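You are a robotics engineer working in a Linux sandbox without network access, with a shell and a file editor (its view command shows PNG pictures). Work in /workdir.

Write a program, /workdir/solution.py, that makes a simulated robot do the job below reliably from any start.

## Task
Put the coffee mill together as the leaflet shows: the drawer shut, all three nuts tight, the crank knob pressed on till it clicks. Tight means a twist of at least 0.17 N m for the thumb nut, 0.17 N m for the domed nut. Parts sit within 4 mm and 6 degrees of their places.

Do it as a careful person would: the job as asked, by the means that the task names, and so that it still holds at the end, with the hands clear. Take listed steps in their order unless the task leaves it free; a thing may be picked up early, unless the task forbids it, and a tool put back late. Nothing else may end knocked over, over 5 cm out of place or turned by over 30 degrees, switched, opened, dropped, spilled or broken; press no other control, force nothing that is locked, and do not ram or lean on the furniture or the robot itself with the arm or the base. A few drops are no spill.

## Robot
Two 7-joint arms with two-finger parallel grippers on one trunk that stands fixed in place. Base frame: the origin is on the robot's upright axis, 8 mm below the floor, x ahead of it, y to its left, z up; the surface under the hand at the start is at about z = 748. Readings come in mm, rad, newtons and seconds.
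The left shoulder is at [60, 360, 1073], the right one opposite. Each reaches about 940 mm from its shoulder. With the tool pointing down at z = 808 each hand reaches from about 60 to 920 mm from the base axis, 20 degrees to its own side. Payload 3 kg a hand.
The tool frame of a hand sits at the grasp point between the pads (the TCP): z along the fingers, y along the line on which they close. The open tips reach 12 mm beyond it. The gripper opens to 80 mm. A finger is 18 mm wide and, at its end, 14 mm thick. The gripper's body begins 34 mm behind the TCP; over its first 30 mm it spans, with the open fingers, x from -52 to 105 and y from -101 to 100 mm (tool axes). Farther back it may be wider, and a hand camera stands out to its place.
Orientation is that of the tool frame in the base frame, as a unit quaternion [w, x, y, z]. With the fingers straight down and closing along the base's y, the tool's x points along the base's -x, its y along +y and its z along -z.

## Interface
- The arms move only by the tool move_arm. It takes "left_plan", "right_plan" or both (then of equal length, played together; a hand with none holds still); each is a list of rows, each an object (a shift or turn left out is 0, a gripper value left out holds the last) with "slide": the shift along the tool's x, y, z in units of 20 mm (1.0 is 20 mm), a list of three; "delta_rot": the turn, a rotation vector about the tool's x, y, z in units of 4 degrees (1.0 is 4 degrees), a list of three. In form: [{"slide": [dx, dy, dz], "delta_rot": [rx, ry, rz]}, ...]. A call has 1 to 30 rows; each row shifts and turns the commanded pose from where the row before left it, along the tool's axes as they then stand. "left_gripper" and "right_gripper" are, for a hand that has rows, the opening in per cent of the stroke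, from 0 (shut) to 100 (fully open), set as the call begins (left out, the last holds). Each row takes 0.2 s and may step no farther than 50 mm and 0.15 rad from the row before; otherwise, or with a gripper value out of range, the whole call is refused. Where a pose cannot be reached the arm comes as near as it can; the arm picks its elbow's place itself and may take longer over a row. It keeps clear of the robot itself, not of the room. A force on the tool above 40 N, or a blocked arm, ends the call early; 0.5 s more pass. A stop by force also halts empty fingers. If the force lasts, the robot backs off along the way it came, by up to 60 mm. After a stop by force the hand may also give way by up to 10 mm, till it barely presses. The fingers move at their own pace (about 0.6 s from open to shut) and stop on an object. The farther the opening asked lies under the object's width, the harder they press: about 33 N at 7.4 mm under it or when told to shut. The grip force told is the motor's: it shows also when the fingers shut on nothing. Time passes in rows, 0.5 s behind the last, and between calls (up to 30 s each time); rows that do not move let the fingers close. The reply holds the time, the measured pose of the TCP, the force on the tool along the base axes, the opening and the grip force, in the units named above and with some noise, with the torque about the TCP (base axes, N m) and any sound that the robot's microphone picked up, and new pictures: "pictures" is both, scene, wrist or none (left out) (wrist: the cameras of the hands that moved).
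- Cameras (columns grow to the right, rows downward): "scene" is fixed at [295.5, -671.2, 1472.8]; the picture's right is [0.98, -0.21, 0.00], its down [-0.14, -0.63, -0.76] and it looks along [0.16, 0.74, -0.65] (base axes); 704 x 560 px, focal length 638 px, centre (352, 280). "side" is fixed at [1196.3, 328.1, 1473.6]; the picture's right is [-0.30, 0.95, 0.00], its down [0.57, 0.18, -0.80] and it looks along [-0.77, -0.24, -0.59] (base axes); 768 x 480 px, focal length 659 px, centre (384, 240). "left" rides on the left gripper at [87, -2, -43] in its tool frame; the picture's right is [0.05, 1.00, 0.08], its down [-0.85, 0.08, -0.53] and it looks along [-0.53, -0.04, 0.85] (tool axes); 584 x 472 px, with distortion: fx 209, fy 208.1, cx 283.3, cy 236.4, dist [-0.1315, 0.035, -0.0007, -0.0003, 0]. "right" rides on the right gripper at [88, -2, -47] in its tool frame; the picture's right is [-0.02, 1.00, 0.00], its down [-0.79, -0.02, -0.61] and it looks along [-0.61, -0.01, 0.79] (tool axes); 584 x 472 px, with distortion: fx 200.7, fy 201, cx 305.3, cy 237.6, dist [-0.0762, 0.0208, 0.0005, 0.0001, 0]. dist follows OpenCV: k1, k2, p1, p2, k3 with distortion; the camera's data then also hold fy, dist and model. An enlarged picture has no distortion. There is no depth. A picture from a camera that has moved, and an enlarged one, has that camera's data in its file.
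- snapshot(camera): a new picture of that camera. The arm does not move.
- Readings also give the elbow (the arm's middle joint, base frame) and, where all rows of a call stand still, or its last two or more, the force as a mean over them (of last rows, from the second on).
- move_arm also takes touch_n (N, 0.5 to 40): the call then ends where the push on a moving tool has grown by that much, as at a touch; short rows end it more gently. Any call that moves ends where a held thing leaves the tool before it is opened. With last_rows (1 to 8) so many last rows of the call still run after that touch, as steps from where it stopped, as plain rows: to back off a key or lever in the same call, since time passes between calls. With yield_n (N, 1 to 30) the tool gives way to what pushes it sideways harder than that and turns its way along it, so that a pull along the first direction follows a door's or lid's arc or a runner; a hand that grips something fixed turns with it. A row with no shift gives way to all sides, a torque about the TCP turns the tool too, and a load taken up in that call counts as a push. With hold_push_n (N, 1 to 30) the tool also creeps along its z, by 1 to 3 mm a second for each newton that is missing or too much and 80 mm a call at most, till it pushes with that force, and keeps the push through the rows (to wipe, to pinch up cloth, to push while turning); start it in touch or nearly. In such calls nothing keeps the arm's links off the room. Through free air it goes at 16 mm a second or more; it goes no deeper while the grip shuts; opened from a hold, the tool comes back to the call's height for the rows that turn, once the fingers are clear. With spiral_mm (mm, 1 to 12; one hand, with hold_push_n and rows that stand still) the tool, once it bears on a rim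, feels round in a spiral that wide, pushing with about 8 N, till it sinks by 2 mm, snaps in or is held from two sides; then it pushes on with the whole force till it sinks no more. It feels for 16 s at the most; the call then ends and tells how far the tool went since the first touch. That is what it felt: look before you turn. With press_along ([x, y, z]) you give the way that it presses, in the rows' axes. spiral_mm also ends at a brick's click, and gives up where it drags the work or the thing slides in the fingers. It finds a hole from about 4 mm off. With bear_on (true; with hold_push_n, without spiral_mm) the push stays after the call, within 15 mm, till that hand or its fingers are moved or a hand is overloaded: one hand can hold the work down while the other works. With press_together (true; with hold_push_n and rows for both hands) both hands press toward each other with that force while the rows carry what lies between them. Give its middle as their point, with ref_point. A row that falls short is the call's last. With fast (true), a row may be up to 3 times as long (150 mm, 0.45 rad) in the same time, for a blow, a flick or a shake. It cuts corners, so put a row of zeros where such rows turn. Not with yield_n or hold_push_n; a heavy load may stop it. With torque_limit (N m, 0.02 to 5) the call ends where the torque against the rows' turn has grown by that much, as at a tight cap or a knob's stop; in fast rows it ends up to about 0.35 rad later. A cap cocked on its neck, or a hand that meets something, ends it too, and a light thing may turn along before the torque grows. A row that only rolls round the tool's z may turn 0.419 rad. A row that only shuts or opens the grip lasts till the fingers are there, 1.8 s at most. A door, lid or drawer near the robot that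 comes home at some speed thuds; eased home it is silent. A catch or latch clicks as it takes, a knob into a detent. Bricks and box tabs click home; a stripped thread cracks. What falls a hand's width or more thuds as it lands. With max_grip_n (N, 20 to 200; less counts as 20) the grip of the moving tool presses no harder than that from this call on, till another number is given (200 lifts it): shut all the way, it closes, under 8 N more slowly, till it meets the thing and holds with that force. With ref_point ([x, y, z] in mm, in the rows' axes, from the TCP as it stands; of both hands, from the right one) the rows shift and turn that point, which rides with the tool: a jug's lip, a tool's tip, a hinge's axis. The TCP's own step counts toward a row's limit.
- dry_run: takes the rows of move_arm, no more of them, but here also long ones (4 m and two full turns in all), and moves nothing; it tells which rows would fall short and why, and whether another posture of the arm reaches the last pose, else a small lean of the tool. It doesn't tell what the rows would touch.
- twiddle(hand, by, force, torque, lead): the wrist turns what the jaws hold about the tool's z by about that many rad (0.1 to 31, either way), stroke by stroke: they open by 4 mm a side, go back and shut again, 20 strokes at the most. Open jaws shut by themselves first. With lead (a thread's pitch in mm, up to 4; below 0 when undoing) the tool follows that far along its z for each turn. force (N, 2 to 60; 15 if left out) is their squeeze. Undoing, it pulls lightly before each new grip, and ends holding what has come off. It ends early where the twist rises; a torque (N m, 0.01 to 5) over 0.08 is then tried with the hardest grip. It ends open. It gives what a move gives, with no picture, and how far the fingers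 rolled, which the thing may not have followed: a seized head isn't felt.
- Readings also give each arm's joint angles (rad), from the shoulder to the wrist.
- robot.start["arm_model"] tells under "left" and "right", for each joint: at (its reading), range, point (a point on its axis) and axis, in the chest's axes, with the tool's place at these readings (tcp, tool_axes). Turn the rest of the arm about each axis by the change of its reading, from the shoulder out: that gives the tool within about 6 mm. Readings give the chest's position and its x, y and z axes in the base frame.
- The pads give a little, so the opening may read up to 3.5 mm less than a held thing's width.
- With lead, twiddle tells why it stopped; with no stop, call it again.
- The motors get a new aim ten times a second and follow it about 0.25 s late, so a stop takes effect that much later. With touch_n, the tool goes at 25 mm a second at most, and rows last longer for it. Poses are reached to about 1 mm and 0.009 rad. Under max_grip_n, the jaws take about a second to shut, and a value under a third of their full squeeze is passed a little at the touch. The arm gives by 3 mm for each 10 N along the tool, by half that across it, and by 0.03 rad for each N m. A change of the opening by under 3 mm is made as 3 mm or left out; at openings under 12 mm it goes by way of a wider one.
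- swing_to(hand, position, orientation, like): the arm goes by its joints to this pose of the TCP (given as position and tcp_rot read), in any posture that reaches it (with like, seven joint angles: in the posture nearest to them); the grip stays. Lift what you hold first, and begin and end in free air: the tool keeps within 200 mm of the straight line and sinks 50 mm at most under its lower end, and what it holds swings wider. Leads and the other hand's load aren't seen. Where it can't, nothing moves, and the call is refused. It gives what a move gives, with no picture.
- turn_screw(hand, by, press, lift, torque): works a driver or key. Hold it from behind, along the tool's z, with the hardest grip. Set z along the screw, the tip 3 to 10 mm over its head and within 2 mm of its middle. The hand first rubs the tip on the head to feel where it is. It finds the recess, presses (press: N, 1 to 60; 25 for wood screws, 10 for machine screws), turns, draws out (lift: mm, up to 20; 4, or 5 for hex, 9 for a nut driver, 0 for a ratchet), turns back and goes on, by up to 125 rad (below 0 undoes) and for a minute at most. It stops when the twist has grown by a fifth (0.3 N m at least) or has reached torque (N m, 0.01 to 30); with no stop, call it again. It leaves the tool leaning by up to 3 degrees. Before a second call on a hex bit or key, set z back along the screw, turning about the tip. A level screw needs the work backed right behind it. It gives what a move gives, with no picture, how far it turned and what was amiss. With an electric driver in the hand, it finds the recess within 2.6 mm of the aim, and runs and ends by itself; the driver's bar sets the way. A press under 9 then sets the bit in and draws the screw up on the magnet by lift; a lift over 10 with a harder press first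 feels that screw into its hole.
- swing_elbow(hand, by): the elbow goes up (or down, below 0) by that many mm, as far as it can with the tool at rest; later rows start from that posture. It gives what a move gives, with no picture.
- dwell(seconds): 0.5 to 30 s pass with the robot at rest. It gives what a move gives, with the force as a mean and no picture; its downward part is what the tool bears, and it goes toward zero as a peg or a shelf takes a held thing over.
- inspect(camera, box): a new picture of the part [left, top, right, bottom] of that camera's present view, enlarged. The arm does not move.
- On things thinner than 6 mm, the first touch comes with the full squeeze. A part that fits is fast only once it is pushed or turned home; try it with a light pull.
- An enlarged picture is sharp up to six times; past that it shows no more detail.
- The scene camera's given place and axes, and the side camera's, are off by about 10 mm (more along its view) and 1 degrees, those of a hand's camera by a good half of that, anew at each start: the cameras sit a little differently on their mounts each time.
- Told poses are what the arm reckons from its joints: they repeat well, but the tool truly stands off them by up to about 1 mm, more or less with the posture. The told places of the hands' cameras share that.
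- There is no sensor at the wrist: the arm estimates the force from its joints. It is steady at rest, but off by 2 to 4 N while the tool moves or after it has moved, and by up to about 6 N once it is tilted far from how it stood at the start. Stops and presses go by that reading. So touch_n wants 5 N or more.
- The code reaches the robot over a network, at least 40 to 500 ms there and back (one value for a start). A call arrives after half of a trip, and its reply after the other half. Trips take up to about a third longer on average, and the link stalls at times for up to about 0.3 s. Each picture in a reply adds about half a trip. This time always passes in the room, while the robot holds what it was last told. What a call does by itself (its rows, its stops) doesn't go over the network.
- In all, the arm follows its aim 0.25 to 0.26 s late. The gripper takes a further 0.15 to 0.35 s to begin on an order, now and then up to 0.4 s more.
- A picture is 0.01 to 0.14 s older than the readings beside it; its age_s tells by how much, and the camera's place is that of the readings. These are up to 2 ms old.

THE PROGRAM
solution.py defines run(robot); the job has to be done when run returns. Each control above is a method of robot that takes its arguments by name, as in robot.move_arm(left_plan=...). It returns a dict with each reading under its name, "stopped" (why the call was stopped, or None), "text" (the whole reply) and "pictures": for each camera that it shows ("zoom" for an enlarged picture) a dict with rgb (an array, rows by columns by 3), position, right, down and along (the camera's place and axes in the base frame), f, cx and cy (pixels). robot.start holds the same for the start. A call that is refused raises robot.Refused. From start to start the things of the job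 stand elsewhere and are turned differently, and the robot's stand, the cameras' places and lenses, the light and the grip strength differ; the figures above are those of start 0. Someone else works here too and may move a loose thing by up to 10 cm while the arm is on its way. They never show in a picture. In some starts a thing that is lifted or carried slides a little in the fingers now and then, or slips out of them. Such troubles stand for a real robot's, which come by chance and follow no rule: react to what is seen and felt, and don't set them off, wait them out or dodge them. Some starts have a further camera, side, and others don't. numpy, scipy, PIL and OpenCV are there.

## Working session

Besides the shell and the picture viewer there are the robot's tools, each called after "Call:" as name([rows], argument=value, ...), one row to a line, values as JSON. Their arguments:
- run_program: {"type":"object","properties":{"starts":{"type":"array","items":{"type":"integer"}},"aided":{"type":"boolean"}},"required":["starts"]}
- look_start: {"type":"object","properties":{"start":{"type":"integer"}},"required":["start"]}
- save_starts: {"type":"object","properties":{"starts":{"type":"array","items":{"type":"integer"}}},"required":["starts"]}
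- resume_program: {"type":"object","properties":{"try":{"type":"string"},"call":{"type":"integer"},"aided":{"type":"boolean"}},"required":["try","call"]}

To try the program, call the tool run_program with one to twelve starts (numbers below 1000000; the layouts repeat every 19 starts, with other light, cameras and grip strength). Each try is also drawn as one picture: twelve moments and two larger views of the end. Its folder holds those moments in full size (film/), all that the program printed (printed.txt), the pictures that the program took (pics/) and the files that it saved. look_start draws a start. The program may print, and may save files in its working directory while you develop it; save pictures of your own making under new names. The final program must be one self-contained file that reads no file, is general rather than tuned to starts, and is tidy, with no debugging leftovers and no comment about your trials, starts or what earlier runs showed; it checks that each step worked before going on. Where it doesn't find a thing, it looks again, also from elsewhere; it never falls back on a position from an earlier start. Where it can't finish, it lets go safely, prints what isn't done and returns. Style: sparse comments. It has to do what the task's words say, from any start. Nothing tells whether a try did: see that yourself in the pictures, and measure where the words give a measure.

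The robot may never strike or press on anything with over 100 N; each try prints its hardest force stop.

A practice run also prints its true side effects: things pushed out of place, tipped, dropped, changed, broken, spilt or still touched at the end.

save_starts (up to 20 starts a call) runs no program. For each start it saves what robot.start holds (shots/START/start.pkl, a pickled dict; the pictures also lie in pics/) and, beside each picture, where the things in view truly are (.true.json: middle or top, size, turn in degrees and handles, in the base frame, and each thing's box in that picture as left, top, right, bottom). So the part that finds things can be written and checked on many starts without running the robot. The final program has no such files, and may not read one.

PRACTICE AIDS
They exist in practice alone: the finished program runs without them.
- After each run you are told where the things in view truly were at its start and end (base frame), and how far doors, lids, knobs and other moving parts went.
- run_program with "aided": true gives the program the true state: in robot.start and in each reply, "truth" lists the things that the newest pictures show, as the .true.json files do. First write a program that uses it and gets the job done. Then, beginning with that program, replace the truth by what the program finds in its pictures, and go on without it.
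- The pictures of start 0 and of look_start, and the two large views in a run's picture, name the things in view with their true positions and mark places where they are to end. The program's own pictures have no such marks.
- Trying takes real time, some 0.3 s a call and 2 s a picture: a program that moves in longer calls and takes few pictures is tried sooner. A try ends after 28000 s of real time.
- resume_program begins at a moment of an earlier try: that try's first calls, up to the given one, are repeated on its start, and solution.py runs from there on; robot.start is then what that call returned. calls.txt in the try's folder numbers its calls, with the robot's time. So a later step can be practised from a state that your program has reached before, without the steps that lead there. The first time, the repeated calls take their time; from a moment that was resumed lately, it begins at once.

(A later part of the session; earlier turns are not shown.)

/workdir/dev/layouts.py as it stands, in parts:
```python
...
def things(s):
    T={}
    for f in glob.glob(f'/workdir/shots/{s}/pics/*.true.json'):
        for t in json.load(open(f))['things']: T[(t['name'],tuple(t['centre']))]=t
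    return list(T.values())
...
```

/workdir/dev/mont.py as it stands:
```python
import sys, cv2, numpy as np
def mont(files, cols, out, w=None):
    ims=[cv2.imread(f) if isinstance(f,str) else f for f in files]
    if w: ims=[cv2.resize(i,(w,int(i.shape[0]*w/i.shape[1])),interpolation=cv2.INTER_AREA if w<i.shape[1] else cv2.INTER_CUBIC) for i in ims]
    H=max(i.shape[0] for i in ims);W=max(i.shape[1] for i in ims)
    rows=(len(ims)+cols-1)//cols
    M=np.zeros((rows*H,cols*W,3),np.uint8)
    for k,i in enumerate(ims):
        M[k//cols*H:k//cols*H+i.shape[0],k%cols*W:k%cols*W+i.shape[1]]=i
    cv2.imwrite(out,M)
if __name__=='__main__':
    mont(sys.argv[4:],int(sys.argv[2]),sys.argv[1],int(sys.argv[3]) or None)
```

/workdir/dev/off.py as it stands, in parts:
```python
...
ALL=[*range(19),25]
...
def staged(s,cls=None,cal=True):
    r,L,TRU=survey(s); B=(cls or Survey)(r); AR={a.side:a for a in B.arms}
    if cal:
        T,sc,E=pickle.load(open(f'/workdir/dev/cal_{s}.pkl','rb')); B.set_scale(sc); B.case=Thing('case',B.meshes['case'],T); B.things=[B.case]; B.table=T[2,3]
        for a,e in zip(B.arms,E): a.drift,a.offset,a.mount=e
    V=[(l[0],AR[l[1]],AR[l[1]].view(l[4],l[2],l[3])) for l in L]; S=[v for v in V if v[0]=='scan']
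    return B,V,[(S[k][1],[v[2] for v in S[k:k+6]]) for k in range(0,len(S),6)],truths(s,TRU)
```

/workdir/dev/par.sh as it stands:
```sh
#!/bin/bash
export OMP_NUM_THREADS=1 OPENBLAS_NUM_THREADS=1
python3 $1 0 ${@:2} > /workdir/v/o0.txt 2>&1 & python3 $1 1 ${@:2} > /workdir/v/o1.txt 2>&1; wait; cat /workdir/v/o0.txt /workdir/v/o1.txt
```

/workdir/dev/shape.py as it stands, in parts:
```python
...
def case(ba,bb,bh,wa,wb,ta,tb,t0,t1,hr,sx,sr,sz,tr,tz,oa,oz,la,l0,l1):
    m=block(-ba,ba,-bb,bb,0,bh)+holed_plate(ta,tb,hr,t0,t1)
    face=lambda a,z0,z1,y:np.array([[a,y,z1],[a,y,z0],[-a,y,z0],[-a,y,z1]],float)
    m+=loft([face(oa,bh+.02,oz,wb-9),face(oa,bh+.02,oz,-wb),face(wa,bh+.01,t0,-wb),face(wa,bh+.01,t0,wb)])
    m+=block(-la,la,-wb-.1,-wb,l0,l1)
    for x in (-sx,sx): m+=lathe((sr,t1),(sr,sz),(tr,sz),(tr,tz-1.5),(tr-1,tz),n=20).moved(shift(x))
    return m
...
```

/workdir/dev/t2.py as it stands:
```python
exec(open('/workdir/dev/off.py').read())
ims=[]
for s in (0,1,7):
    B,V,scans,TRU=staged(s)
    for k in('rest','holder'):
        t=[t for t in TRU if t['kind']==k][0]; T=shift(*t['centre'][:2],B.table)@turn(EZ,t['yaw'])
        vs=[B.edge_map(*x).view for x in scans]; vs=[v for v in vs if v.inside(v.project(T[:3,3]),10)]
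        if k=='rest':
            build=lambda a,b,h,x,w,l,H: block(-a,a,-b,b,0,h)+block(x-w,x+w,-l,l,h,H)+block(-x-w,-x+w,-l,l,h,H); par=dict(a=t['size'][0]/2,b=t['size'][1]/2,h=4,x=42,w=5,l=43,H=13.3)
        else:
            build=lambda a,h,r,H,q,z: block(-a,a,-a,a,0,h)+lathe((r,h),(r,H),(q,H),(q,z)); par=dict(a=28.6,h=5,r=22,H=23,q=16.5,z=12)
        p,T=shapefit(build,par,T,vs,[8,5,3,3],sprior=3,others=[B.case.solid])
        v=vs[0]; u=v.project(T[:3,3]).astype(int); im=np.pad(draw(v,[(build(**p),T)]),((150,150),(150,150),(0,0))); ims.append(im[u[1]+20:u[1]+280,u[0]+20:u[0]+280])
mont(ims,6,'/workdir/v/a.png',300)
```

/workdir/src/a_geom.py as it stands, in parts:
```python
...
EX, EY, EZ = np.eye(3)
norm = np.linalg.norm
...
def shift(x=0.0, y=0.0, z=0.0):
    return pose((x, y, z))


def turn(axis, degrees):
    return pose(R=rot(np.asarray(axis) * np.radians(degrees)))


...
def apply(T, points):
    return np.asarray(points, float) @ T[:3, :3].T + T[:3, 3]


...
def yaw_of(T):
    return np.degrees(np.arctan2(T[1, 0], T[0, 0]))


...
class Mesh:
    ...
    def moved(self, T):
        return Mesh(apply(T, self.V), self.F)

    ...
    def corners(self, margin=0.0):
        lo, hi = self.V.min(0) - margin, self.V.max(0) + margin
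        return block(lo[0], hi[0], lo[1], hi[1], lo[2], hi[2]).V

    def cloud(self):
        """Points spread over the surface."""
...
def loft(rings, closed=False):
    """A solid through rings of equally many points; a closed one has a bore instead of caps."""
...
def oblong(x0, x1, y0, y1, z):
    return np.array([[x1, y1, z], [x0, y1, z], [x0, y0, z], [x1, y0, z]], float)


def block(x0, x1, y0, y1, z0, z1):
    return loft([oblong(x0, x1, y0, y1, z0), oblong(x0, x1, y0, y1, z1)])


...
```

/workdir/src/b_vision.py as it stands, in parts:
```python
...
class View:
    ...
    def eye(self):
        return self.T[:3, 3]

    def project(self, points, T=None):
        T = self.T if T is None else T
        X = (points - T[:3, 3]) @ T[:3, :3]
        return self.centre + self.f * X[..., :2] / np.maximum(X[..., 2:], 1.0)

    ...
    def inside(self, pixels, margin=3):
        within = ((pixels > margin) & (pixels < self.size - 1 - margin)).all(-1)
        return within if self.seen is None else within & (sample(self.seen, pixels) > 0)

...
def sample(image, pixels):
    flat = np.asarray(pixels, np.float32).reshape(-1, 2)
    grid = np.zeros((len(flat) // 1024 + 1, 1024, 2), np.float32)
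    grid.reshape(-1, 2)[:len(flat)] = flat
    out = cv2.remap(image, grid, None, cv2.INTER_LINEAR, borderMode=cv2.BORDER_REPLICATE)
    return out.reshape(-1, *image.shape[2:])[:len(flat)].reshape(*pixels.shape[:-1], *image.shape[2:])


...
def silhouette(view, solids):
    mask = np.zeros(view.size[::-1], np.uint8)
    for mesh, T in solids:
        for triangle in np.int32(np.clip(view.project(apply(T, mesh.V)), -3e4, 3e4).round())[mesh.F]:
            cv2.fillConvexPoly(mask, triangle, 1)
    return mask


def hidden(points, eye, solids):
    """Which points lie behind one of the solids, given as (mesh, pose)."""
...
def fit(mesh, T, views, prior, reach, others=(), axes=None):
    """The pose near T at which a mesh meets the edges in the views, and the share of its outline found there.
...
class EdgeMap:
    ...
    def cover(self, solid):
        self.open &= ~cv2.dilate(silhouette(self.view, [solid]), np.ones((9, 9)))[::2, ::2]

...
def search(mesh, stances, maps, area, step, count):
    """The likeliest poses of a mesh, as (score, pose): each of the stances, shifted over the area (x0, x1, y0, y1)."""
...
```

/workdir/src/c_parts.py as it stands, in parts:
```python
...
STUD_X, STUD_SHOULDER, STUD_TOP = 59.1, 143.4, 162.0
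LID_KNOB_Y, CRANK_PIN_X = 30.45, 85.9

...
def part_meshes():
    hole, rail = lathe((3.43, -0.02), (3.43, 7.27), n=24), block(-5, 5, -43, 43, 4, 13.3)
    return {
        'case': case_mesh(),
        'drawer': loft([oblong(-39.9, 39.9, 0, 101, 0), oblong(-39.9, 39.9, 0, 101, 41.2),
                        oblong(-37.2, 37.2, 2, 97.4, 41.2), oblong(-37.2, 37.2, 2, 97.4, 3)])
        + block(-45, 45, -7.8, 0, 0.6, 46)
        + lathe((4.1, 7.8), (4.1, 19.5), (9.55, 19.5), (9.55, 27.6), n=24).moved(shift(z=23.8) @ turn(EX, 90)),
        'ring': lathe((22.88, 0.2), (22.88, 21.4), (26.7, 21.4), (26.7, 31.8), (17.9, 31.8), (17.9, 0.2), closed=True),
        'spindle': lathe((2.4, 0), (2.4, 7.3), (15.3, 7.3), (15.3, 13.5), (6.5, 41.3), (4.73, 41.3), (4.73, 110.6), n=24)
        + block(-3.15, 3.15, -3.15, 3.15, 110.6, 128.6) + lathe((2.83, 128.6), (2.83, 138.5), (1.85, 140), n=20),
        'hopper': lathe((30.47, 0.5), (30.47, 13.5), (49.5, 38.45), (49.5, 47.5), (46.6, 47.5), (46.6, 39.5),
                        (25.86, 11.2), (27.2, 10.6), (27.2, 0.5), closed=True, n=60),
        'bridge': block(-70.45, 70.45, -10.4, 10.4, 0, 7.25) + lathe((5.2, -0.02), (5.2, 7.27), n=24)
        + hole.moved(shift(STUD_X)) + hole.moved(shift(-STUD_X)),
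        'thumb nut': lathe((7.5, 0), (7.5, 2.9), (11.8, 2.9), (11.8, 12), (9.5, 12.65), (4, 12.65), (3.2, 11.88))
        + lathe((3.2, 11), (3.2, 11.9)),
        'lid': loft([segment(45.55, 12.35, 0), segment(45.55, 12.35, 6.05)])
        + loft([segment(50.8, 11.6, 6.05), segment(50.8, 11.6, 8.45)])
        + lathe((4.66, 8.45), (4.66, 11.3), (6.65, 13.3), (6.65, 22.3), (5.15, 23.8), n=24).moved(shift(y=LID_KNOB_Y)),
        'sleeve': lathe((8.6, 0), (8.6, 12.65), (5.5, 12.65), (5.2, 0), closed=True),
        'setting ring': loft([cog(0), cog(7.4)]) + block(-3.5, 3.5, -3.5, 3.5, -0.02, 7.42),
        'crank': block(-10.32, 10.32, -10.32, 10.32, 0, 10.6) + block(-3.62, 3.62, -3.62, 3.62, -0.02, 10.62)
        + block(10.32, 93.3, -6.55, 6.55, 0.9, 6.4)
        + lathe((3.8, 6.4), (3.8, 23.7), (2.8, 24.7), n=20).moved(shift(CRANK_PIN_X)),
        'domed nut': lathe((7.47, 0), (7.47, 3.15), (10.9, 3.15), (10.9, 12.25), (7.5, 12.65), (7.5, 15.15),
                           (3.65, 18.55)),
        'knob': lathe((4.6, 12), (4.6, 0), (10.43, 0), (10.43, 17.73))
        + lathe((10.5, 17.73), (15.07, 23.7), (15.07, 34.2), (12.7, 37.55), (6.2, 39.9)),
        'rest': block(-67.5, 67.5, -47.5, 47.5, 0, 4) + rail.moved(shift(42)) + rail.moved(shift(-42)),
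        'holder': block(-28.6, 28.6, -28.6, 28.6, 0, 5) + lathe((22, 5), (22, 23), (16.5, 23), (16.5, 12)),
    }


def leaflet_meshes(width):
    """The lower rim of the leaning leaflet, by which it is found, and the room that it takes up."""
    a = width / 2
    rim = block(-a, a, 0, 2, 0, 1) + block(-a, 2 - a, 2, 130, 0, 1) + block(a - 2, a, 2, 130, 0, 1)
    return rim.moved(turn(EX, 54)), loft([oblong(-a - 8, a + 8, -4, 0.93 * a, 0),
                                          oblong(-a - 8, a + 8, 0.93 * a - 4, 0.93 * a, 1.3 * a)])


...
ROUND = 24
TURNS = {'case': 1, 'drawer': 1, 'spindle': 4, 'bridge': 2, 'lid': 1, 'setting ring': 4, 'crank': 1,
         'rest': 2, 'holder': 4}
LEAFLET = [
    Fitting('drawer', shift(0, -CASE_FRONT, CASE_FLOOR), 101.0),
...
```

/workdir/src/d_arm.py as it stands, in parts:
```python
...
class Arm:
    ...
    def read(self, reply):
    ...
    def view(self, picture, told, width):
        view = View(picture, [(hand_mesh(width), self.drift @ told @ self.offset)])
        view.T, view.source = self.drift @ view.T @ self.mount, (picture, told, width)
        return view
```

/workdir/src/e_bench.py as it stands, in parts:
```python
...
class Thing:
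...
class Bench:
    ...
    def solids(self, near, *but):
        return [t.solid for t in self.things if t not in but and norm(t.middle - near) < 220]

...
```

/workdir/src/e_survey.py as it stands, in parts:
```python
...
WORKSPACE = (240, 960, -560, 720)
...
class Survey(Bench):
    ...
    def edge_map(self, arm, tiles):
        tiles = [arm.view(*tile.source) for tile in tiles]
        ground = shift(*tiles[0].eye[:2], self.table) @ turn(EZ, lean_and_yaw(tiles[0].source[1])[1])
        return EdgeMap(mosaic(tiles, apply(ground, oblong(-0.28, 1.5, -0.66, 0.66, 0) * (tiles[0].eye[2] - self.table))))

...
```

View /workdir/v/a.png

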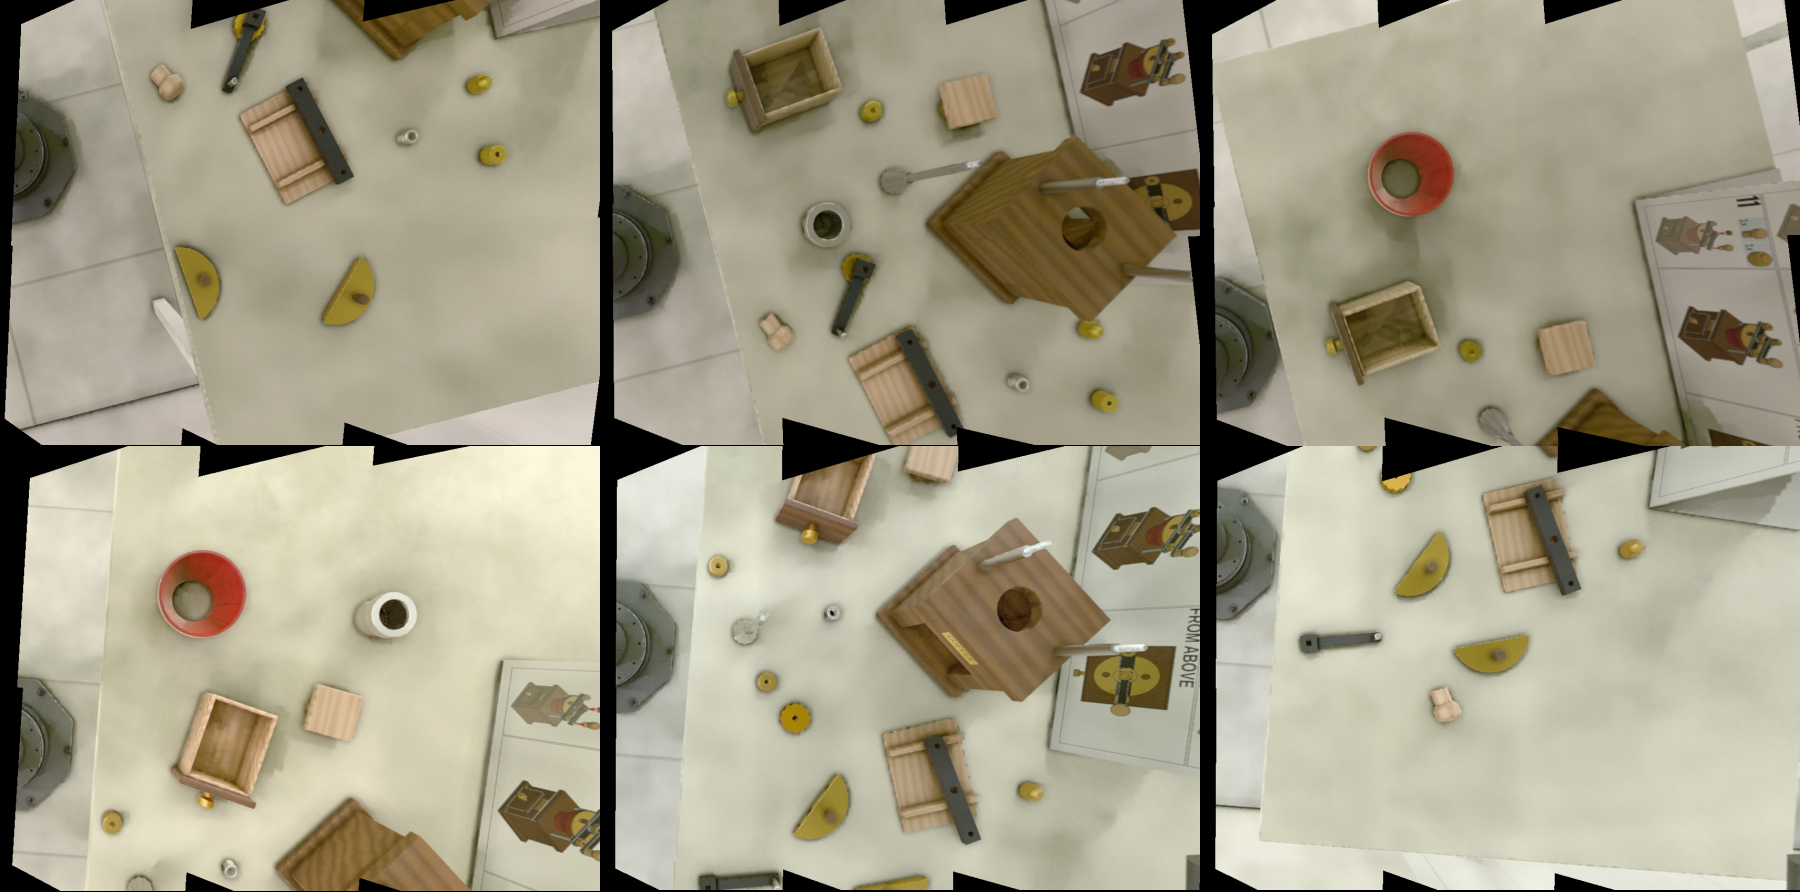

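```bash
cd /workdir && sed -i 's/\.reshape(\*pixels.shape\[:-1\], \*image.shape\[2:\])/.reshape(pixels.shape[:-1] + image.shape[2:])/' src/b_vision.py && rm v/a.png && python3 dev/t2.py
```

```text
{'a': 65.53, 'b': 45.97, 'h': 0.04, 'x': 39.53, 'w': 3.63, 'l': 45.56, 'H': 12.95} [564.22 -96.56 748.62] yaw -116.6 tilt 0.0 [0.64, 0.55, 0.55]
{'a': 28.73, 'h': 3.07, 'r': 22.98, 'H': 22.62, 'q': 16.5, 'z': 10.5} [488.1  286.14 748.62] yaw -61.2 tilt 0.0 [0.66, 0.66, 0.65]
{'a': 69.86, 'b': 47.45, 'h': 10.24, 'x': 42.12, 'w': 3.68, 'l': 45.11, 'H': 11.76} [691.39 -79.81 743.29] yaw -86.9 tilt 0.0 [0.56, 0.63, 0.63]
{'a': 27.65, 'h': 5.67, 'r': 22.19, 'H': 21.51, 'q': 16.06, 'z': 9.08} [640.99 341.22 743.29] yaw -127.5 tilt 0.0 [0.6, 0.68, 0.67]
{'a': 68.09, 'b': 49.69, 'h': 6.14, 'x': 40.91, 'w': 3.76, 'l': 48.17, 'H': 13.29} [ 617.24 -122.86  735.16] yaw -93.6 tilt 0.0 [0.66, 0.58, 0.59]
{'a': 28.3, 'h': 6.28, 'r': 22.69, 'H': 22.8, 'q': 16.51, 'z': 11.79} [564.02 233.48 735.16] yaw -125.9 tilt 0.0 [0.66, 0.67, 0.7]
```

View /workdir/v/a.png

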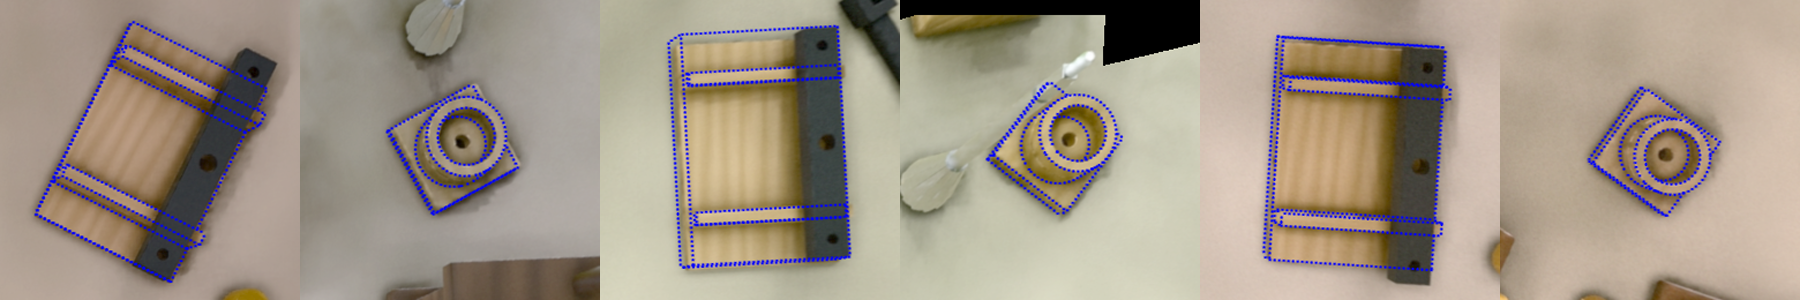

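```bash
cd /workdir && sed -i 's/block(-5, 5, -43, 43, 4, 13.3)/block(-3.7, 3.7, -46, 46, 4, REST_TOP)/; s/rail.moved(shift(42)) + rail.moved(shift(-42))/rail.moved(shift(40.5)) + rail.moved(shift(-40.5))/; s/block(-67.5, 67.5, -47.5, 47.5, 0, 4)/block(-66.5, 66.5, -47, 47, 0, 4)/; s/lathe((22, 5), (22, 23), (16.5, 23), (16.5, 12))/lathe((22.9, 5), (22.9, 22.7), (16.5, 22.7), (16.5, 10.5))/; s/^LID_KNOB_Y, CRANK_PIN_X = 30.45, 85.9/LID_KNOB_Y, CRANK_PIN_X, REST_TOP = 30.45, 85.9, 13.3/' src/c_parts.py && python3 - <<'E'
s=open('/workdir/src/c_parts.py').read()
s=s.replace("LEAFLET = [","""# the ways in which a part can lie, other than upright
TIPPED = {
    'drawer': [turn(EY, 90), turn(EY, -90), turn(EY, 180)],
    'ring': [turn(EY, 79.8), turn(EY, 180)],
    'spindle': [turn(EY, 95.7)],
    'hopper': [turn(EY, 63.4), turn(EY, 180)],
    'bridge': [turn(EX, 90)],
    'thumb nut': [turn(EY, 90), turn(EY, 180)],
    'lid': [turn(EX, 132), turn(EX, -134.5)],
    'sleeve': [turn(EY, 90)],
    'setting ring': [turn(EY, 90)],
    'crank': [turn(EX, 90), turn(EX, -90), turn(EY, 190.2)],
    'domed nut': [turn(EY, 90), turn(EY, 139)],
    'knob': [turn(EY, 78.9), turn(EY, 180)],
    'holder': [turn(EY, 180)],
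}
LEAFLET = [""")
open('/workdir/src/c_parts.py','w').write(s)
E
cat >> src/e_survey.py <<'E'
    def resting(self, mesh, tilt, height=0.0):
        """The pose of a mesh that lies on the table with that tilt, its middle over the base's origin."""
        x, y, _ = apply(tilt, mesh.corners().mean(0))
        return shift(-x, -y, self.table + height - apply(tilt, mesh.V)[:, 2].min()) @ tilt

    def candidates(self, kind, maps, area, lies, count=3):
        """Where a part of that kind may be, as (quality, pose), if it lies in one of the given ways."""
        mesh, stances = self.meshes[kind], []
        step = np.clip(np.ptp(mesh.V, axis=0)[:2].min() / 12, 2, 4).round()
        for T in lies:
            n = TURNS.get(kind, ROUND) if abs(T[2, 2]) > 0.999 else 1
            radius = norm(apply(T, mesh.V)[:, :2], axis=1).max()
            yaws = [0] if n == ROUND else np.arange(0, 360 / n, np.degrees(1.6 * step / radius))
            stances += [turn(EZ, yaw) @ T for yaw in yaws]
        found = []
        for score, T in search(mesh, stances, maps, area, step, count):
            T, quality = self.judge(kind, T, maps)
            found.append((quality, T))
            T.setflags(write=True); SC[id(T)] = score  #DEV
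        return sorted(found, key=lambda f: -f[0])

    def judge(self, kind, T, maps):
        middle = apply(T, self.meshes[kind].corners().mean(0))
        views = [m.view for m in maps if m.view.inside(m.view.project(middle))] or [maps[0].view]
        return fit(self.meshes[kind], T, views, [3, 3, 0.3, 0, 0, 6], 4, self.solids(middle))

    def add(self, kind, mesh, T, maps):
        self.things.append(Thing(kind, mesh, T))
        for edges in maps:
            edges.cover((mesh, T))

    def find_leaflet(self, maps):
        stances = [shift(z=self.table) @ turn(EZ, yaw) for yaw in np.arange(-125, -55, 2.5)]
        found = []
        for width in range(380, 470, 14):
            rim, solid = leaflet_meshes(width)
            for _, T in search(rim, stances, maps, (600, 1000, -400, 600), 5, 1):
                T, quality = fit(rim, T, [m.view for m in maps], [5, 5, 1, 0, 0, 2], 6, [self.case.solid])
                found.append((quality, solid, T))
        quality, solid, T = max(found, key=lambda f: f[0], default=(0, None, None))
        print('leaflet', round(quality, 2), np.ptp(solid.V, axis=0), apply(T, solid.corners().mean(0)), round(yaw_of(T)))  #DEV
        if quality > 0.3:
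            self.add('leaflet', solid, T, maps)
E
cat > dev/t.py <<'E'
exec(open('/workdir/dev/off.py').read()); SC={}
for s in (eval(sys.argv[2]) if len(sys.argv)>2 else ALL)[int(sys.argv[1])::2]:
    B,V,scans,TRU=staged(s); t0=time.time()
    maps=[B.edge_map(*x) for x in scans]
    for m in maps: m.cover(B.case.solid)
    print(s,[(t['centre'][:2],t['size'][0],t['yaw']) for t in TRU if t['kind']=='leaflet'],end=' '); B.find_leaflet(maps); t1=time.time(); out=''
    for k in ['drawer','hopper','bridge','rest','crank','lid','lid','ring','holder','spindle','setting ring','knob','thumb nut','thumb nut','domed nut','sleeve']:
        m=B.meshes[k]; lies=[B.resting(m,np.eye(4))]+[B.resting(m,np.eye(4),13.4)]*(k=='bridge')+[B.resting(m,x) for x in TIPPED[k][:1]] if k in('knob','holder') else [B.resting(m,np.eye(4),13.4*(k=='bridge'))]
        C=B.candidates(k,maps,WORKSPACE,lies)
        def ok(T): return any(t['kind']==k and norm(apply(T,m.corners().mean(0))[:2]-t['centre'][:2])<7 for t in TRU)
        far=[c for c in C if norm(apply(c[1]-C[0][1],m.corners().mean(0)))>15 and not ok(c[1])]
        out+=f"{k[:3]}{'' if ok(C[0][1]) else '?' if sum(t['kind']==k for t in TRU)<1+(k in('lid','thumb nut')) else '!!'} {C[0][0]*100:.0f},{SC[id(C[0][1])]*100:.0f}"+(f"/{far[0][0]*100:.0f},{SC[id(far[0][1])]*100:.0f} " if far else ' ')
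        B.add(k,m,C[0][1],maps)
    print('  ',out,round(t1-t0),round(time.time()-t1))
E
dev/par.sh dev/t.py
```

```text
0 [] leaflet 0.53 [396.  180.7 247. ] [809.29 204.45 875.97] -70
   dra 60,85/53,76 hop 64,89/41,49 bri 65,91/50,75 res 59,85 cra 60,88/51,77 lid 71,90/64,85 lid 66,89 rin 66,85/49,84 hol 64,92 spi 63,79 set 65,74 kno 67,81/49,76 thu 67,88/51,91 thu 61,87/52,81 dom!! 57,93/37,75 sle!! 45,81/41,65  4 21
2 [([820.0, 293.0], 453.0, -80.0)] leaflet 0.73 [438.   200.23 274.3 ] [1127.59  170.46  872.04] -80
   dra 59,84/49,79 hop 70,90/41,50 bri 69,87 res!! 63,72/58,67 cra 66,79 lid 72,91 lid 71,80 rin 66,85/50,84 hol 68,91 spi 68,79 set 66,76 kno 71,90/49,78 thu 67,92/57,87 thu 65,90/57,87 dom 60,82/54,88 sle 63,91/42,80  3 22
4 [([867.0, 321.0], 417.0, -87.0)] leaflet 0.76 [410.   187.21 256.1 ] [1123.86  455.3   877.1 ] -88
   dra 56,89 hop 71,89/34,58 bri 72,91 res!! 59,75/53,74 cra 67,89 lid 73,85/54,78 lid 72,89/54,78 rin 68,87/49,82 hol 65,89 spi 68,85 set 65,70 kno 68,85/55,72 thu 67,90/59,87 thu 64,88/60,87 dom 61,88/55,92 sle 62,95/48,82  3 23
6 [([902.0, 266.0], 442.0, -77.0)] leaflet 0.58 [396.  180.7 247. ] [881.84 292.85 859.99] -78
   dra 59,87/47,76 hop 70,86/34,42 bri 60,77 res 55,86 cra 49,82 lid 74,79 lid 67,83/55,73 rin 63,86/35,58 hol 62,81/36,58 spi 64,83 set 54,73 kno 59,81/33,72 thu 65,88/51,81 thu 54,82/51,81 dom!! 57,86/42,73 sle!! 45,79/41,64  3 20
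8 [([901.0, 222.0], 391.0, -82.0)] leaflet 0.61 [396.  180.7 247. ] [896.13 223.78 859.22] -82
   dra 60,88/48,76 hop 66,89/28,47 bri 69,85 res? 54,73 cra!! 53,75/53,75 lid 74,83 lid 63,77 rin 67,87/47,79 hol 63,83 spi 63,73 set 65,65 kno 67,82/29,74 thu 64,87/52,85 thu 60,87/56,82 dom!! 54,88/47,72 sle!! 50,77/44,76  3 22
10 [] leaflet 0.58 [410.   187.21 256.1 ] [934.24 271.01 871.09] -80
   dra 62,87/52,78 hop 69,88/31,51 bri 70,83/39,64 res!! 59,72/53,73 cra 63,85/52,78 lid 73,90 lid 61,89/52,84 rin 66,85/33,51 hol? 66,89/45,69 spi 68,79 set 67,68 kno 67,86 thu 66,89/45,83 thu 55,80/49,78 dom 56,76/52,87 sle 58,90/39,71  3 21
12 [([844.0, 249.0], 416.0, -88.0)] leaflet 0.51 [438.   200.23 274.3 ] [843.22 248.1  889.76] -88
   dra 60,86/47,76 hop 70,93/31,55 bri 73,89/41,67 res!! 58,70 cra 69,87/55,78 lid 73,85 lid 72,88/42,74 rin 67,93/39,61 hol 70,76/49,75 spi 69,76 set 67,71 kno 71,89/38,74 thu 69,94/62,89 thu 66,91/62,89 dom 66,90/53,82 sle 61,87/45,70  3 21
14 [([903.0, 173.0], 398.0, -83.0)] leaflet 0.53 [396.  180.7 247. ] [897.23 176.13 859.06] -82
   dra 57,86/46,79 hop 57,93/34,53 bri 64,85/58,73 res 51,73/42,68 cra 60,82/57,76 lid!! 68,80 lid 61,86 rin 56,82/26,54 hol 50,79/37,58 spi 64,75 set 53,74 kno 64,73/38,69 thu 58,91/51,82 thu 56,87/51,82 dom 59,82/48,73 sle 55,91/44,64  3 21
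16 [([830.0, 224.0], 436.0, -78.0)] leaflet 0.5 [452.   206.74 283.4 ] [827.19 221.84 879.83] -77
   dra 61,88/47,77 hop 65,88/31,46 bri 72,89/58,61 res!! 55,76 cra 57,90/56,71 lid 74,88/48,77 lid 72,84/54,72 rin 66,81/39,54 hol 63,89/44,66 spi 67,80 set 66,75 kno 68,82/49,77 thu 68,91/57,89 thu 67,90/57,89 dom 60,87/55,89 sle 59,92/43,70  4 21
18 [] leaflet 0.52 [424.   193.72 265.2 ] [ 890.27 -142.57  875.85] -107
   dra 59,91/45,81 hop 67,89/45,55 bri 62,78/37,67 res 61,88/60,64 cra 58,87/48,74 lid 74,79 lid 74,83/55,74 rin 69,87/45,78 hol 61,88 spi 61,69 set 62,72 kno 71,90 thu 68,92/56,86 thu 64,91/56,86 dom!! 56,88/37,76 sle!! 47,74/42,77  3 23
1 [] leaflet 0.56 [438.   200.23 274.3 ] [947.25 194.24 884.23] -81
   dra 60,87/49,72 hop 71,92/48,61 bri 71,74 res 50,84 cra 68,87 lid 71,84/47,84 lid 72,83/47,84 rin 66,83/46,79 hol 65,88 spi 67,78 set 65,73 kno 64,80 thu 69,91/46,79 thu 65,90/53,77 dom 52,79/49,82 sle 59,88/41,77  4 23
3 [] leaflet 0.56 [452.   206.74 283.4 ] [814.86 326.35 879.64] -77
   dra 64,81/57,74 hop 72,90/37,58 bri 69,71/63,77 res!! 67,72 cra 59,90/52,76 lid 66,89 lid 60,85/48,79 rin 65,83/49,83 hol 64,91 spi 69,83 set 66,78 kno 62,85/48,74 thu 61,83/56,89 thu 58,85/56,89 dom 60,86/51,87 sle 62,91/48,74  4 24
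5 [] leaflet 0.5 [452.   206.74 283.4 ] [935.66   4.38 875.27] -96
   dra 63,89/50,78 hop 68,84/37,56 bri 67,86/58,81 res!! 60,67/54,69 cra 61,88 lid 73,85 lid 72,76/40,73 rin 62,87/43,73 hol 65,89 spi 61,71 set 66,75 kno 64,77/43,69 thu 68,93/58,90 thu 67,87/58,90 dom!! 58,94/50,71 sle!! 44,67/44,67  4 24
7 [([864.0, -4.0], 404.0, -97.0)] leaflet 0.69 [438.   200.23 274.3 ] [1127.72  -37.42  872.45] -97
   dra 59,87/49,78 hop 68,85/35,50 bri 71,86/53,68 res!! 58,70 cra!! 52,77/45,77 lid 74,79 lid 68,85/47,78 rin 67,81/47,84 hol 67,89 spi 65,77 set 62,73 kno 71,89/39,84 thu 61,88/58,88 thu 64,84/58,88 dom 64,88/53,89 sle 62,90/49,84  3 22
9 [([902.0, 25.0], 451.0, -98.0)] leaflet 0.57 [452.   206.74 283.4 ] [897.08  26.08 895.35] -98
   dra 60,91/47,79 hop 72,89/32,53 bri 67,74/50,70 res 61,81/51,62 cra 48,85/48,73 lid 74,84/49,80 lid 70,84/50,80 rin 70,87/34,63 hol? 66,85 spi 61,74 set 65,70 kno 66,85/39,79 thu 61,90/55,87 thu 57,85/55,87 dom!! 56,89/51,74 sle!! 47,79/45,66  3 19
11 [] leaflet 0.49 [438.   200.23 274.3 ] [959.09 -57.01 876.13] -102
   dra 55,87/46,76 hop 65,93/40,61 bri 66,70/41,68 res 54,79/54,74 cra 63,87/50,77 lid 74,87/52,85 lid 73,85/52,85 rin 67,87/43,77 hol 59,87 spi 67,76 set 58,70 kno 69,85/46,71 thu 65,91/56,85 thu 65,85/56,85 dom!! 54,90/49,75 sle!! 44,81/43,66  3 22
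13 [([908.0, 442.0], 447.0, -82.0)] leaflet 0.55 [466.   213.25 292.5 ] [906.39 440.21 892.14] -82
   dra 59,88/47,78 hop 70,89/43,52 bri 71,82 res 55,85/50,77 cra 59,88/46,77 lid 72,86/42,84 lid 70,89/42,84 rin 66,85/41,54 hol? 63,84/50,61 spi 66,80/39,54 set 64,71 kno 66,89/48,83 thu!! 61,86/54,88 thu 60,85/54,88 dom!! 56,89/44,68 sle!! 46,63/40,75  3 18
15 [] leaflet 0.49 [424.   193.72 265.2 ] [846.7  197.65 871.43] -83
   dra 60,86/50,78 hop 68,88/44,53 bri 70,76/59,75 res 53,82/51,66 cra 70,81 lid 73,91 lid 73,79 rin 62,80/48,83 hol 66,92 spi 67,82 set 65,79 kno 69,86/43,80 thu 66,91/49,84 thu 66,92/49,84 dom!! 51,88/46,75 sle!! 42,66/41,71  3 23
17 [] leaflet 0.58 [424.   193.72 265.2 ] [823.33 -50.4  886.66] -101
   dra 56,93/47,82 hop 69,90/33,47 bri 68,84/59,72 res 57,75 cra 70,87/59,77 lid 72,91/69,82 lid 71,86 rin 70,86/31,60 hol 66,86/55,69 spi 68,81 set 65,81 kno 64,85 thu 68,88/56,92 thu 68,89/56,92 dom 58,82/57,93 sle 62,94/46,64  3 22
25 [([902.0, 266.0], 442.0, -77.0)] leaflet 0.62 [452.   206.74 283.4 ] [898.98 268.88 877.94] -78
   dra 62,88/50,80 hop 71,88/34,48 bri 69,73 res 60,87 cra 55,88 lid 74,77 lid 70,75/49,75 rin 65,88/34,57 hol 66,82 spi 66,84 set 61,74 kno 69,85/38,75 thu 69,86/49,82 thu 66,88/54,80 dom 59,80/52,87 sle 59,91/44,69  3 19
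```

```bash
cd /workdir && cat > dev/t2.py <<'E'
exec(open('/workdir/dev/off.py').read())
D={}
for s in ALL:
    B,V,scans,TRU=staged(s); vs=[B.edge_map(*x).view for x in scans]
    for t in TRU:
        k=t['kind']
        if k in('leaflet','rest','holder'): continue
        m=B.meshes[k]; T=shift(*t['centre'][:2])@turn(EZ,t['yaw']+180*(k=='knob'))@B.resting(m,turn(EY,79*(k=='knob')),13.3*(k=='bridge'))
        for v in vs:
            u=v.project(apply(T,m.V))
            if not v.inside(u).all() or k!='case' and hidden(apply(T,m.corners()),v.eye,[B.case.solid]).any(): continue
            M=silhouette(v,[(m,T)]); c=np.log(np.median(v.rgb[M>0],0)+8.); o=np.log(np.median(v.rgb[v.seen>0][::20],0)+8.)
            D.setdefault(k,[]).append([c[0]-c[1],c[1]-c[2],c.mean(),c.mean()-o.mean()]); D.setdefault('table',[]).append([o[0]-o[1],o[1]-o[2],o.mean(),0])
for k,d in D.items(): print(f'{k:13}',*np.percentile(d,[0,10,50,90,100],axis=0).T)
E
python3 dev/t2.py
```

```text
case          [0.09 0.23 0.32 0.41 0.54] [0.25 0.34 0.58 0.87 1.08] [3.58 3.74 3.9  4.04 4.26] [-1.16 -1.08 -0.99 -0.84 -0.75]
table         [-0.11 -0.03  0.04  0.12  0.27] [0.02 0.07 0.15 0.22 0.4 ] [4.63 4.7  4.88 5.06 5.19] [0. 0. 0. 0. 0.]
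drawer        [0.13 0.15 0.23 0.37 0.44] [0.15 0.37 0.59 0.79 1.19] [3.66 3.95 4.18 4.45 4.55] [-1.1  -0.95 -0.73 -0.44 -0.38]
ring          [-0.14 -0.06  0.    0.13  0.24] [-0.06  0.01  0.11  0.27  0.38] [4.1  4.41 4.66 4.85 5.07] [-0.61 -0.43 -0.27 -0.04  0.21]
spindle       [-0.05 -0.01  0.03  0.12  0.3 ] [0.01 0.09 0.21 0.27 0.38] [4.28 4.37 4.61 4.83 4.9 ] [-0.62 -0.46 -0.32 -0.16 -0.04]
hopper        [0.96 1.07 1.28 1.6  1.67] [-0.1   0.    0.59  1.06  1.36] [3.24 3.29 3.5  3.76 3.78] [-1.65 -1.59 -1.45 -1.16 -1.06]
bridge        [-0.49 -0.2  -0.07  0.08  0.36] [-0.19 -0.07  0.09  0.31  0.45] [2.98 3.17 3.33 3.52 3.68] [-1.72 -1.63 -1.55 -1.4  -1.35]
lid           [0.06 0.12 0.23 0.32 0.36] [0.83 1.22 1.57 2.23 2.38] [3.58 3.73 4.02 4.33 4.57] [-1.26 -1.14 -0.86 -0.58 -0.34]
sleeve        [-0.16 -0.07  0.02  0.11  0.27] [-0.07  0.03  0.15  0.28  0.42] [4.23 4.35 4.5  4.96 5.12] [-0.73 -0.51 -0.34 -0.03  0.15]
setting ring  [0.   0.04 0.2  0.34 0.56] [0.35 0.64 1.46 2.26 2.59] [3.16 3.68 4.03 4.57 4.81] [-1.55 -1.15 -0.78 -0.26 -0.12]
crank         [-0.48 -0.23 -0.13  0.    0.3 ] [-0.21 -0.11  0.06  0.23  0.39] [2.89 3.13 3.36 3.59 3.93] [-1.96 -1.65 -1.53 -1.32 -1.22]
thumb nut     [0.   0.14 0.2  0.37 0.39] [0.64 0.93 1.49 2.23 2.45] [3.66 3.76 4.16 4.45 5.  ] [-1.16 -1.03 -0.73 -0.37  0.12]
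domed nut     [0.01 0.15 0.21 0.39 0.41] [0.75 0.86 1.39 1.94 2.12] [3.67 3.87 4.14 4.32 4.53] [-0.99 -0.95 -0.83 -0.59 -0.46]
knob          [0.06 0.12 0.2  0.31 0.4 ] [0.21 0.24 0.35 0.58 0.74] [4.2  4.45 4.74 4.89 4.99] [-0.5  -0.31 -0.17 -0.03  0.04]
```

```bash
cd /workdir && python3 - <<'E'
s=open('/workdir/src/c_parts.py').read()
s=s.replace("LEAFLET = [","""# the ranges of log(red / green), log(green / blue) and log(brightness)
BRASS, STEEL = ((-0.1, 0.7, 3.3), (0.55, 3.0, 5.1)), ((-0.2, -0.15, 4.0), (0.3, 0.42, 5.5))
IRON, WOOD = ((-0.5, -0.25, 2.0), (0.35, 0.45, 3.8)), ((0.05, 0.15, 3.5), (0.55, 1.2, 5.3))
STUFF = {'ring': STEEL, 'spindle': STEEL, 'sleeve': STEEL, 'bridge': IRON, 'crank': IRON, 'lid': BRASS, 'thumb nut': BRASS,
         'setting ring': BRASS, 'domed nut': BRASS, 'hopper': ((0.6, -0.3, 2.8), (2.2, 1.6, 4.5))}
LOOK_ALIKE = {'thumb nut': 'domed nut', 'domed nut': 'thumb nut'}
LEAFLET = [""")
open('/workdir/src/c_parts.py','w').write(s)
s=open('/workdir/src/e_survey.py').read()
a=s.index("        found = []\n        for score, T in search(mesh, stances, maps, area"); b=s.index("    def add(")
s=s[:a]+'''        found = []
        for _, T in search(mesh, stances, maps, area, step, count):
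            views = [m.view for m in maps if m.view.inside(m.view.project(apply(T, mesh.corners().mean(0))))]
            found += [self.judge(kind, T, views, [3, 3, 0.3, 0, 0, 6], 4)] if views else []
        return sorted(found, key=lambda f: -f[1])

    def judge(self, kind, T, views, prior, reach, but=None):
        """The pose of a part near T, and how much it looks like one of that kind."""
        mesh = self.meshes[kind]
        others = self.solids(apply(T, mesh.corners().mean(0)), but)
        T, quality = fit(mesh, T, views, prior, reach, others)
        if kind in LOOK_ALIKE:
            quality -= 3 * max(fit(self.meshes[LOOK_ALIKE[kind]], T, views, prior, reach, others)[1] - quality, 0)
        points = apply(T, mesh.cloud()[::3])
        colours = [sample(v.rgb, u[v.inside(u)]) for v in views
                   for u in [v.project(points[~hidden(points, v.eye, others + v.blockers)])]]
        r, g, b = np.log(np.median(np.vstack([*colours, [0, 0, 0]]), axis=0) + 8.0)
        colour = np.array([r - g, g - b, (r + g + b) / 3])
        return T, quality - min(0.4 * norm(colour - np.clip(colour, *STUFF.get(kind, WOOD))), 0.2)

'''+s[b:]
s=s.replace("as (quality, pose), if","as (pose, quality), if").replace("lies, count=3)","lies, count=6)")
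a=s.index("        for width in range(380"); b=s.index("        quality, solid, T = max")
s=s[:a]+'''        views = [m.view for m in maps]
        for width in range(380, 470, 11):
            bars, solid = leaflet_meshes(width)
            rim = bars[0] + bars[1] + bars[2]
            for _, T in search(rim, stances, maps, (620, 940, -360, 600), 5, 2):
                T = fit(rim, T, views, [5, 5, 1, 0, 0, 2], 6, [self.case.solid])[0]
                quality = np.mean([fit(bar, T, views, [3, 1, 0, 0, 0, 0], 3, [self.case.solid], T)[1] for bar in bars])
                found.append((quality, solid, T))
'''+s[b:]
open('/workdir/src/e_survey.py','w').write(s)
s=open('/workdir/src/c_parts.py').read()
a=s.index("    rim = block(-a"); b=s.index("\n\n# seat:")
s=s[:a]+'''    bars = block(-a, a, 0, 2, 0, 1), block(-a, 2 - a, 2, 130, 0, 1), block(a - 2, a, 2, 130, 0, 1)
    solid = loft([oblong(-a - 10, a + 10, 0, 0.95 * a, 0), oblong(-a - 10, a + 10, 0.93 * a, 0.95 * a, 1.29 * a)])
    return [bar.moved(turn(EX, 54)) for bar in bars], solid
'''+s[b:]
open('/workdir/src/c_parts.py','w').write(s)
s=open('/workdir/dev/t.py').read()
s=s.replace("C=B.candidates(k,maps,WORKSPACE,lies)","C=[c[::-1] for c in B.candidates(k,maps,WORKSPACE,lies)]").replace(",{SC[id(C[0][1])]*100:.0f}","").replace(",{SC[id(far[0][1])]*100:.0f}","").replace("<7 for","<7+10*(k=='rest') for")
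open('/workdir/dev/t.py','w').write(s)
E
dev/par.sh dev/t.py | sed 's/\.0//g'
```

```text
0 [] leaflet 0.57 [400.  180.5 245.1] [816.82 205.94 873.54] -72
   dra 60/53 hop 64/21 bri 65/17 res 59/52 cra 60/22 lid 71/33 lid 66/33 rin 66/49 hol 64/30 spi 63/24 set 65/49 kno 67/51 thu 67/48 thu 61/48 dom 54/37 sle 61/40  6 21
2 [([820, 293], 453, -80)] leaflet 0.58 [455.   206.62 280.57] [818.96 291.16 878.42] -80
   dra 59/48 hop 70/16 bri 69/25 res 61/58 cra 67/34 lid 73/40 lid 71/40 rin 66/50 hol 68/54 spi 68/41 set 66/30 kno 71/49 thu 64/39 thu 61/39 dom 58/36 sle 63/45  5 21
4 [([867, 321], 417, -87)] leaflet 0.57 [422.   190.95 259.29] [865.87 319.77 881.36] -87
   dra 56/43 hop 71/23 bri 72/57 res!! 58/55 cra 67/27 lid 74/39 lid 72/47 rin 68/47 hol 65 spi 68/31 set 65/30 kno 68/47 thu 67/52 thu 64/52 dom 61/40 sle 62/46  6 24
6 [([902, 266], 442, -77)] leaflet 0.57 [444.   201.4  273.48] [902.38 263.4  871.62] -79
   dra 59/47 hop 70/15 bri 60/38 res 55/35 cra 49/33 lid 74/47 lid 67/47 rin 63/41 hol 62/40 spi 64/26 set 54/29 kno 59/33 thu 65/47 thu 55/47 dom 49/41 sle 59/24  6 23
8 [([901, 222], 391, -82)] leaflet 0.64 [400.  180.5 245.1] [899.99 224.32 858.27] -82
   dra 60/48 hop 66/19 bri 69/21 res? 55/55 cra!! 53/52 lid 74/40 lid 63/43 rin 67/47 hol 63 spi 63/39 set 65/39 kno 67/45 thu 64/52 thu 60/52 dom 49/34 sle 60/43  5 23
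10 [] leaflet 0.56 [411.   185.72 252.19] [939.69 271.4  867.17] -79
   dra 62/52 hop 69/23 bri 70/36 res!! 59/55 cra 63/35 lid 73/46 lid 61/52 rin 66/30 hol? 66/45 spi 68/30 set 67/41 kno 67/38 thu 66/39 thu 55/48 dom 56/50 sle 58/33  6 23
12 [([844, 249], 416, -88)] leaflet 0.55 [422.   190.95 259.29] [843.72 246.46 881.11] -88
   dra 60/48 hop 70/15 bri 73/33 res!! 56/55 cra 69/35 lid 73/39 lid 73/39 rin 67/38 hol 70/49 spi 69/31 set 67/35 kno 71/38 thu 69/48 thu 66/48 dom 66/42 sle 61/50  6 23
14 [([903, 173], 398, -83)] leaflet 0.56 [400.  180.5 245.1] [901.1  176.64 858.11] -82
   dra 58/46 hop 57/14 bri 64/54 res!! 58/49 cra 60/23 lid 61/39 lid 60/38 rin 56/31 hol 50/46 spi 64/22 set 53/40 kno 64/39 thu 58/31 thu 56/31 dom 59/33 sle 55/27  6 23
16 [([830, 224], 436, -78)] leaflet 0.52 [444.   201.4  273.48] [830.48 216.99 874.  ] -77
   dra 61/47 hop 65/26 bri 72/45 res!! 56/55 cra 57/51 lid 74/48 lid 72/48 rin 66/33 hol 63/52 spi 67/29 set 66/40 kno 68/49 thu 68/48 thu 67/48 dom 60/47 sle 59/43  6 23
18 [] leaflet 0.57 [422.   190.95 259.29] [ 888.48 -145.28  876.23] -107
   dra 59/45 hop 67/25 bri 62/23 res 61/60 cra 58/49 lid 74/39 lid 74/39 rin 69/42 hol 61 spi 61/41 set 62/26 kno 71/39 thu 68/52 thu 64/52 dom 52/41 sle 63/35  6 24
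1 [] leaflet 0.59 [433.   196.17 266.38] [948.62 200.45 879.99] -81
   dra 60/49 hop 71/28 bri 71/13 res 50/48 cra 68/33 lid 72/34 lid 71/34 rin 66/42 hol 65 spi 67/34 set 65/42 kno 64/46 thu 69/48 thu 65/48 dom 52/31 sle 59/43  6 23
3 [] leaflet 0.61 [444.   201.4  273.48] [8143 331.81 875.79] -77
   dra 64/57 hop 72/24 bri 69/55 res!! 67/66 cra 59/34 lid 66/48 lid 64/48 rin 65/37 hol 64/52 spi 69/28 set 66/44 kno 62/51 thu 61/56 thu 58/56 dom 60/48 sle 62/47  6 24
5 [] leaflet 0.6 [444.   201.4  273.48] [930.99   6.16 876.14] -95
   dra 63/50 hop 68/29 bri 66/38 res!! 60/54 cra 61/23 lid 73/40 lid 72/43 rin 62/29 hol 65/50 spi 61/35 set 66/42 kno 64/46 thu 68/50 thu 67/50 dom!! 48/37 sle!! 29/26  7 25
7 [([864, -4], 404, -97)] leaflet 0.6 [411.   185.72 252.19] [861.89  -4.66 865.9 ] -97
   dra 59/49 hop 68/21 bri 71/54 res!! 59/58 cra 48/32 lid 74/46 lid 68/46 rin 67/47 hol 67 spi 65/41 set 62/26 kno 71/50 thu 64/40 thu 61/40 dom 64/48 sle 62/52  6 24
9 [([902, 25], 451, -98)] leaflet 0.57 [455.   206.62 280.57] [900.68  25.31 894.25] -98
   dra 60/47 hop 72/19 bri 67/41 res 61/53 cra 46/36 lid 74/40 lid 70/40 rin 70/36 hol? 66/53 spi 61/39 set 65/27 kno 66/39 thu 61/50 thu 57/50 dom 52/43 sle 63/45  6 20
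11 [] leaflet 0.51 [422.   190.95 259.29] [958.31 -57.25 868.71] -102
   dra 55/46 hop 65/20 bri 66/26 res 53/48 cra 63/47 lid 74/40 lid 73/40 rin 67/43 hol 59 spi 67/40 set 58/31 kno 69/43 thu 65/56 thu 65/56 dom!! 46/38 sle 61/41  6 23
13 [([908, 442], 447, -82)] leaflet 0.61 [455.   206.62 280.57] [907.46 440.74 885.67] -82
   dra 59/47 hop 70/23 bri 72/49 res 55/54 cra 59/44 lid 72/22 lid 70/24 rin 66/36 hol? 63/50 spi 66/34 set 64/23 kno 66/48 thu!! 61/35 thu 60/35 dom!! 36/26 sle!! 50/33  5 21
15 [] leaflet 0.57 [411.   185.72 252.19] [842.85 192.59 869.72] -83
   dra 60/50 hop 68/30 bri 70/59 res!! 61/60 cra 70/39 lid 73/43 lid 73/43 rin 62/48 hol 66/51 spi 67/40 set 64/32 kno 69/49 thu 66/47 thu 66/47 dom 48/42 sle 61/49  6 24
17 [] leaflet 0.5 [433.   196.17 266.38] [831.21 -55.28 883.82] -101
   dra 56/47 hop 69/15 bri 68/54 res 57/49 cra 70/47 lid 72/53 lid 71/53 rin 70/31 hol 66/59 spi 68/39 set 65/28 kno 64/33 thu 68/36 thu 68/36 dom 58/44 sle 62/46  6 24
25 [([902, 266], 442, -77)] leaflet 0.65 [444.   201.4  273.48] [900.87 264.91 873.33] -78
   dra 62/50 hop 71/15 bri 69/38 res 60/55 cra 55/26 lid 74/30 lid 70/42 rin 65/34 hol 66/47 spi 66/37 set 61/29 kno 69/40 thu 69/43 thu 66/43 dom 59/35 sle 59/48  5 20
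```

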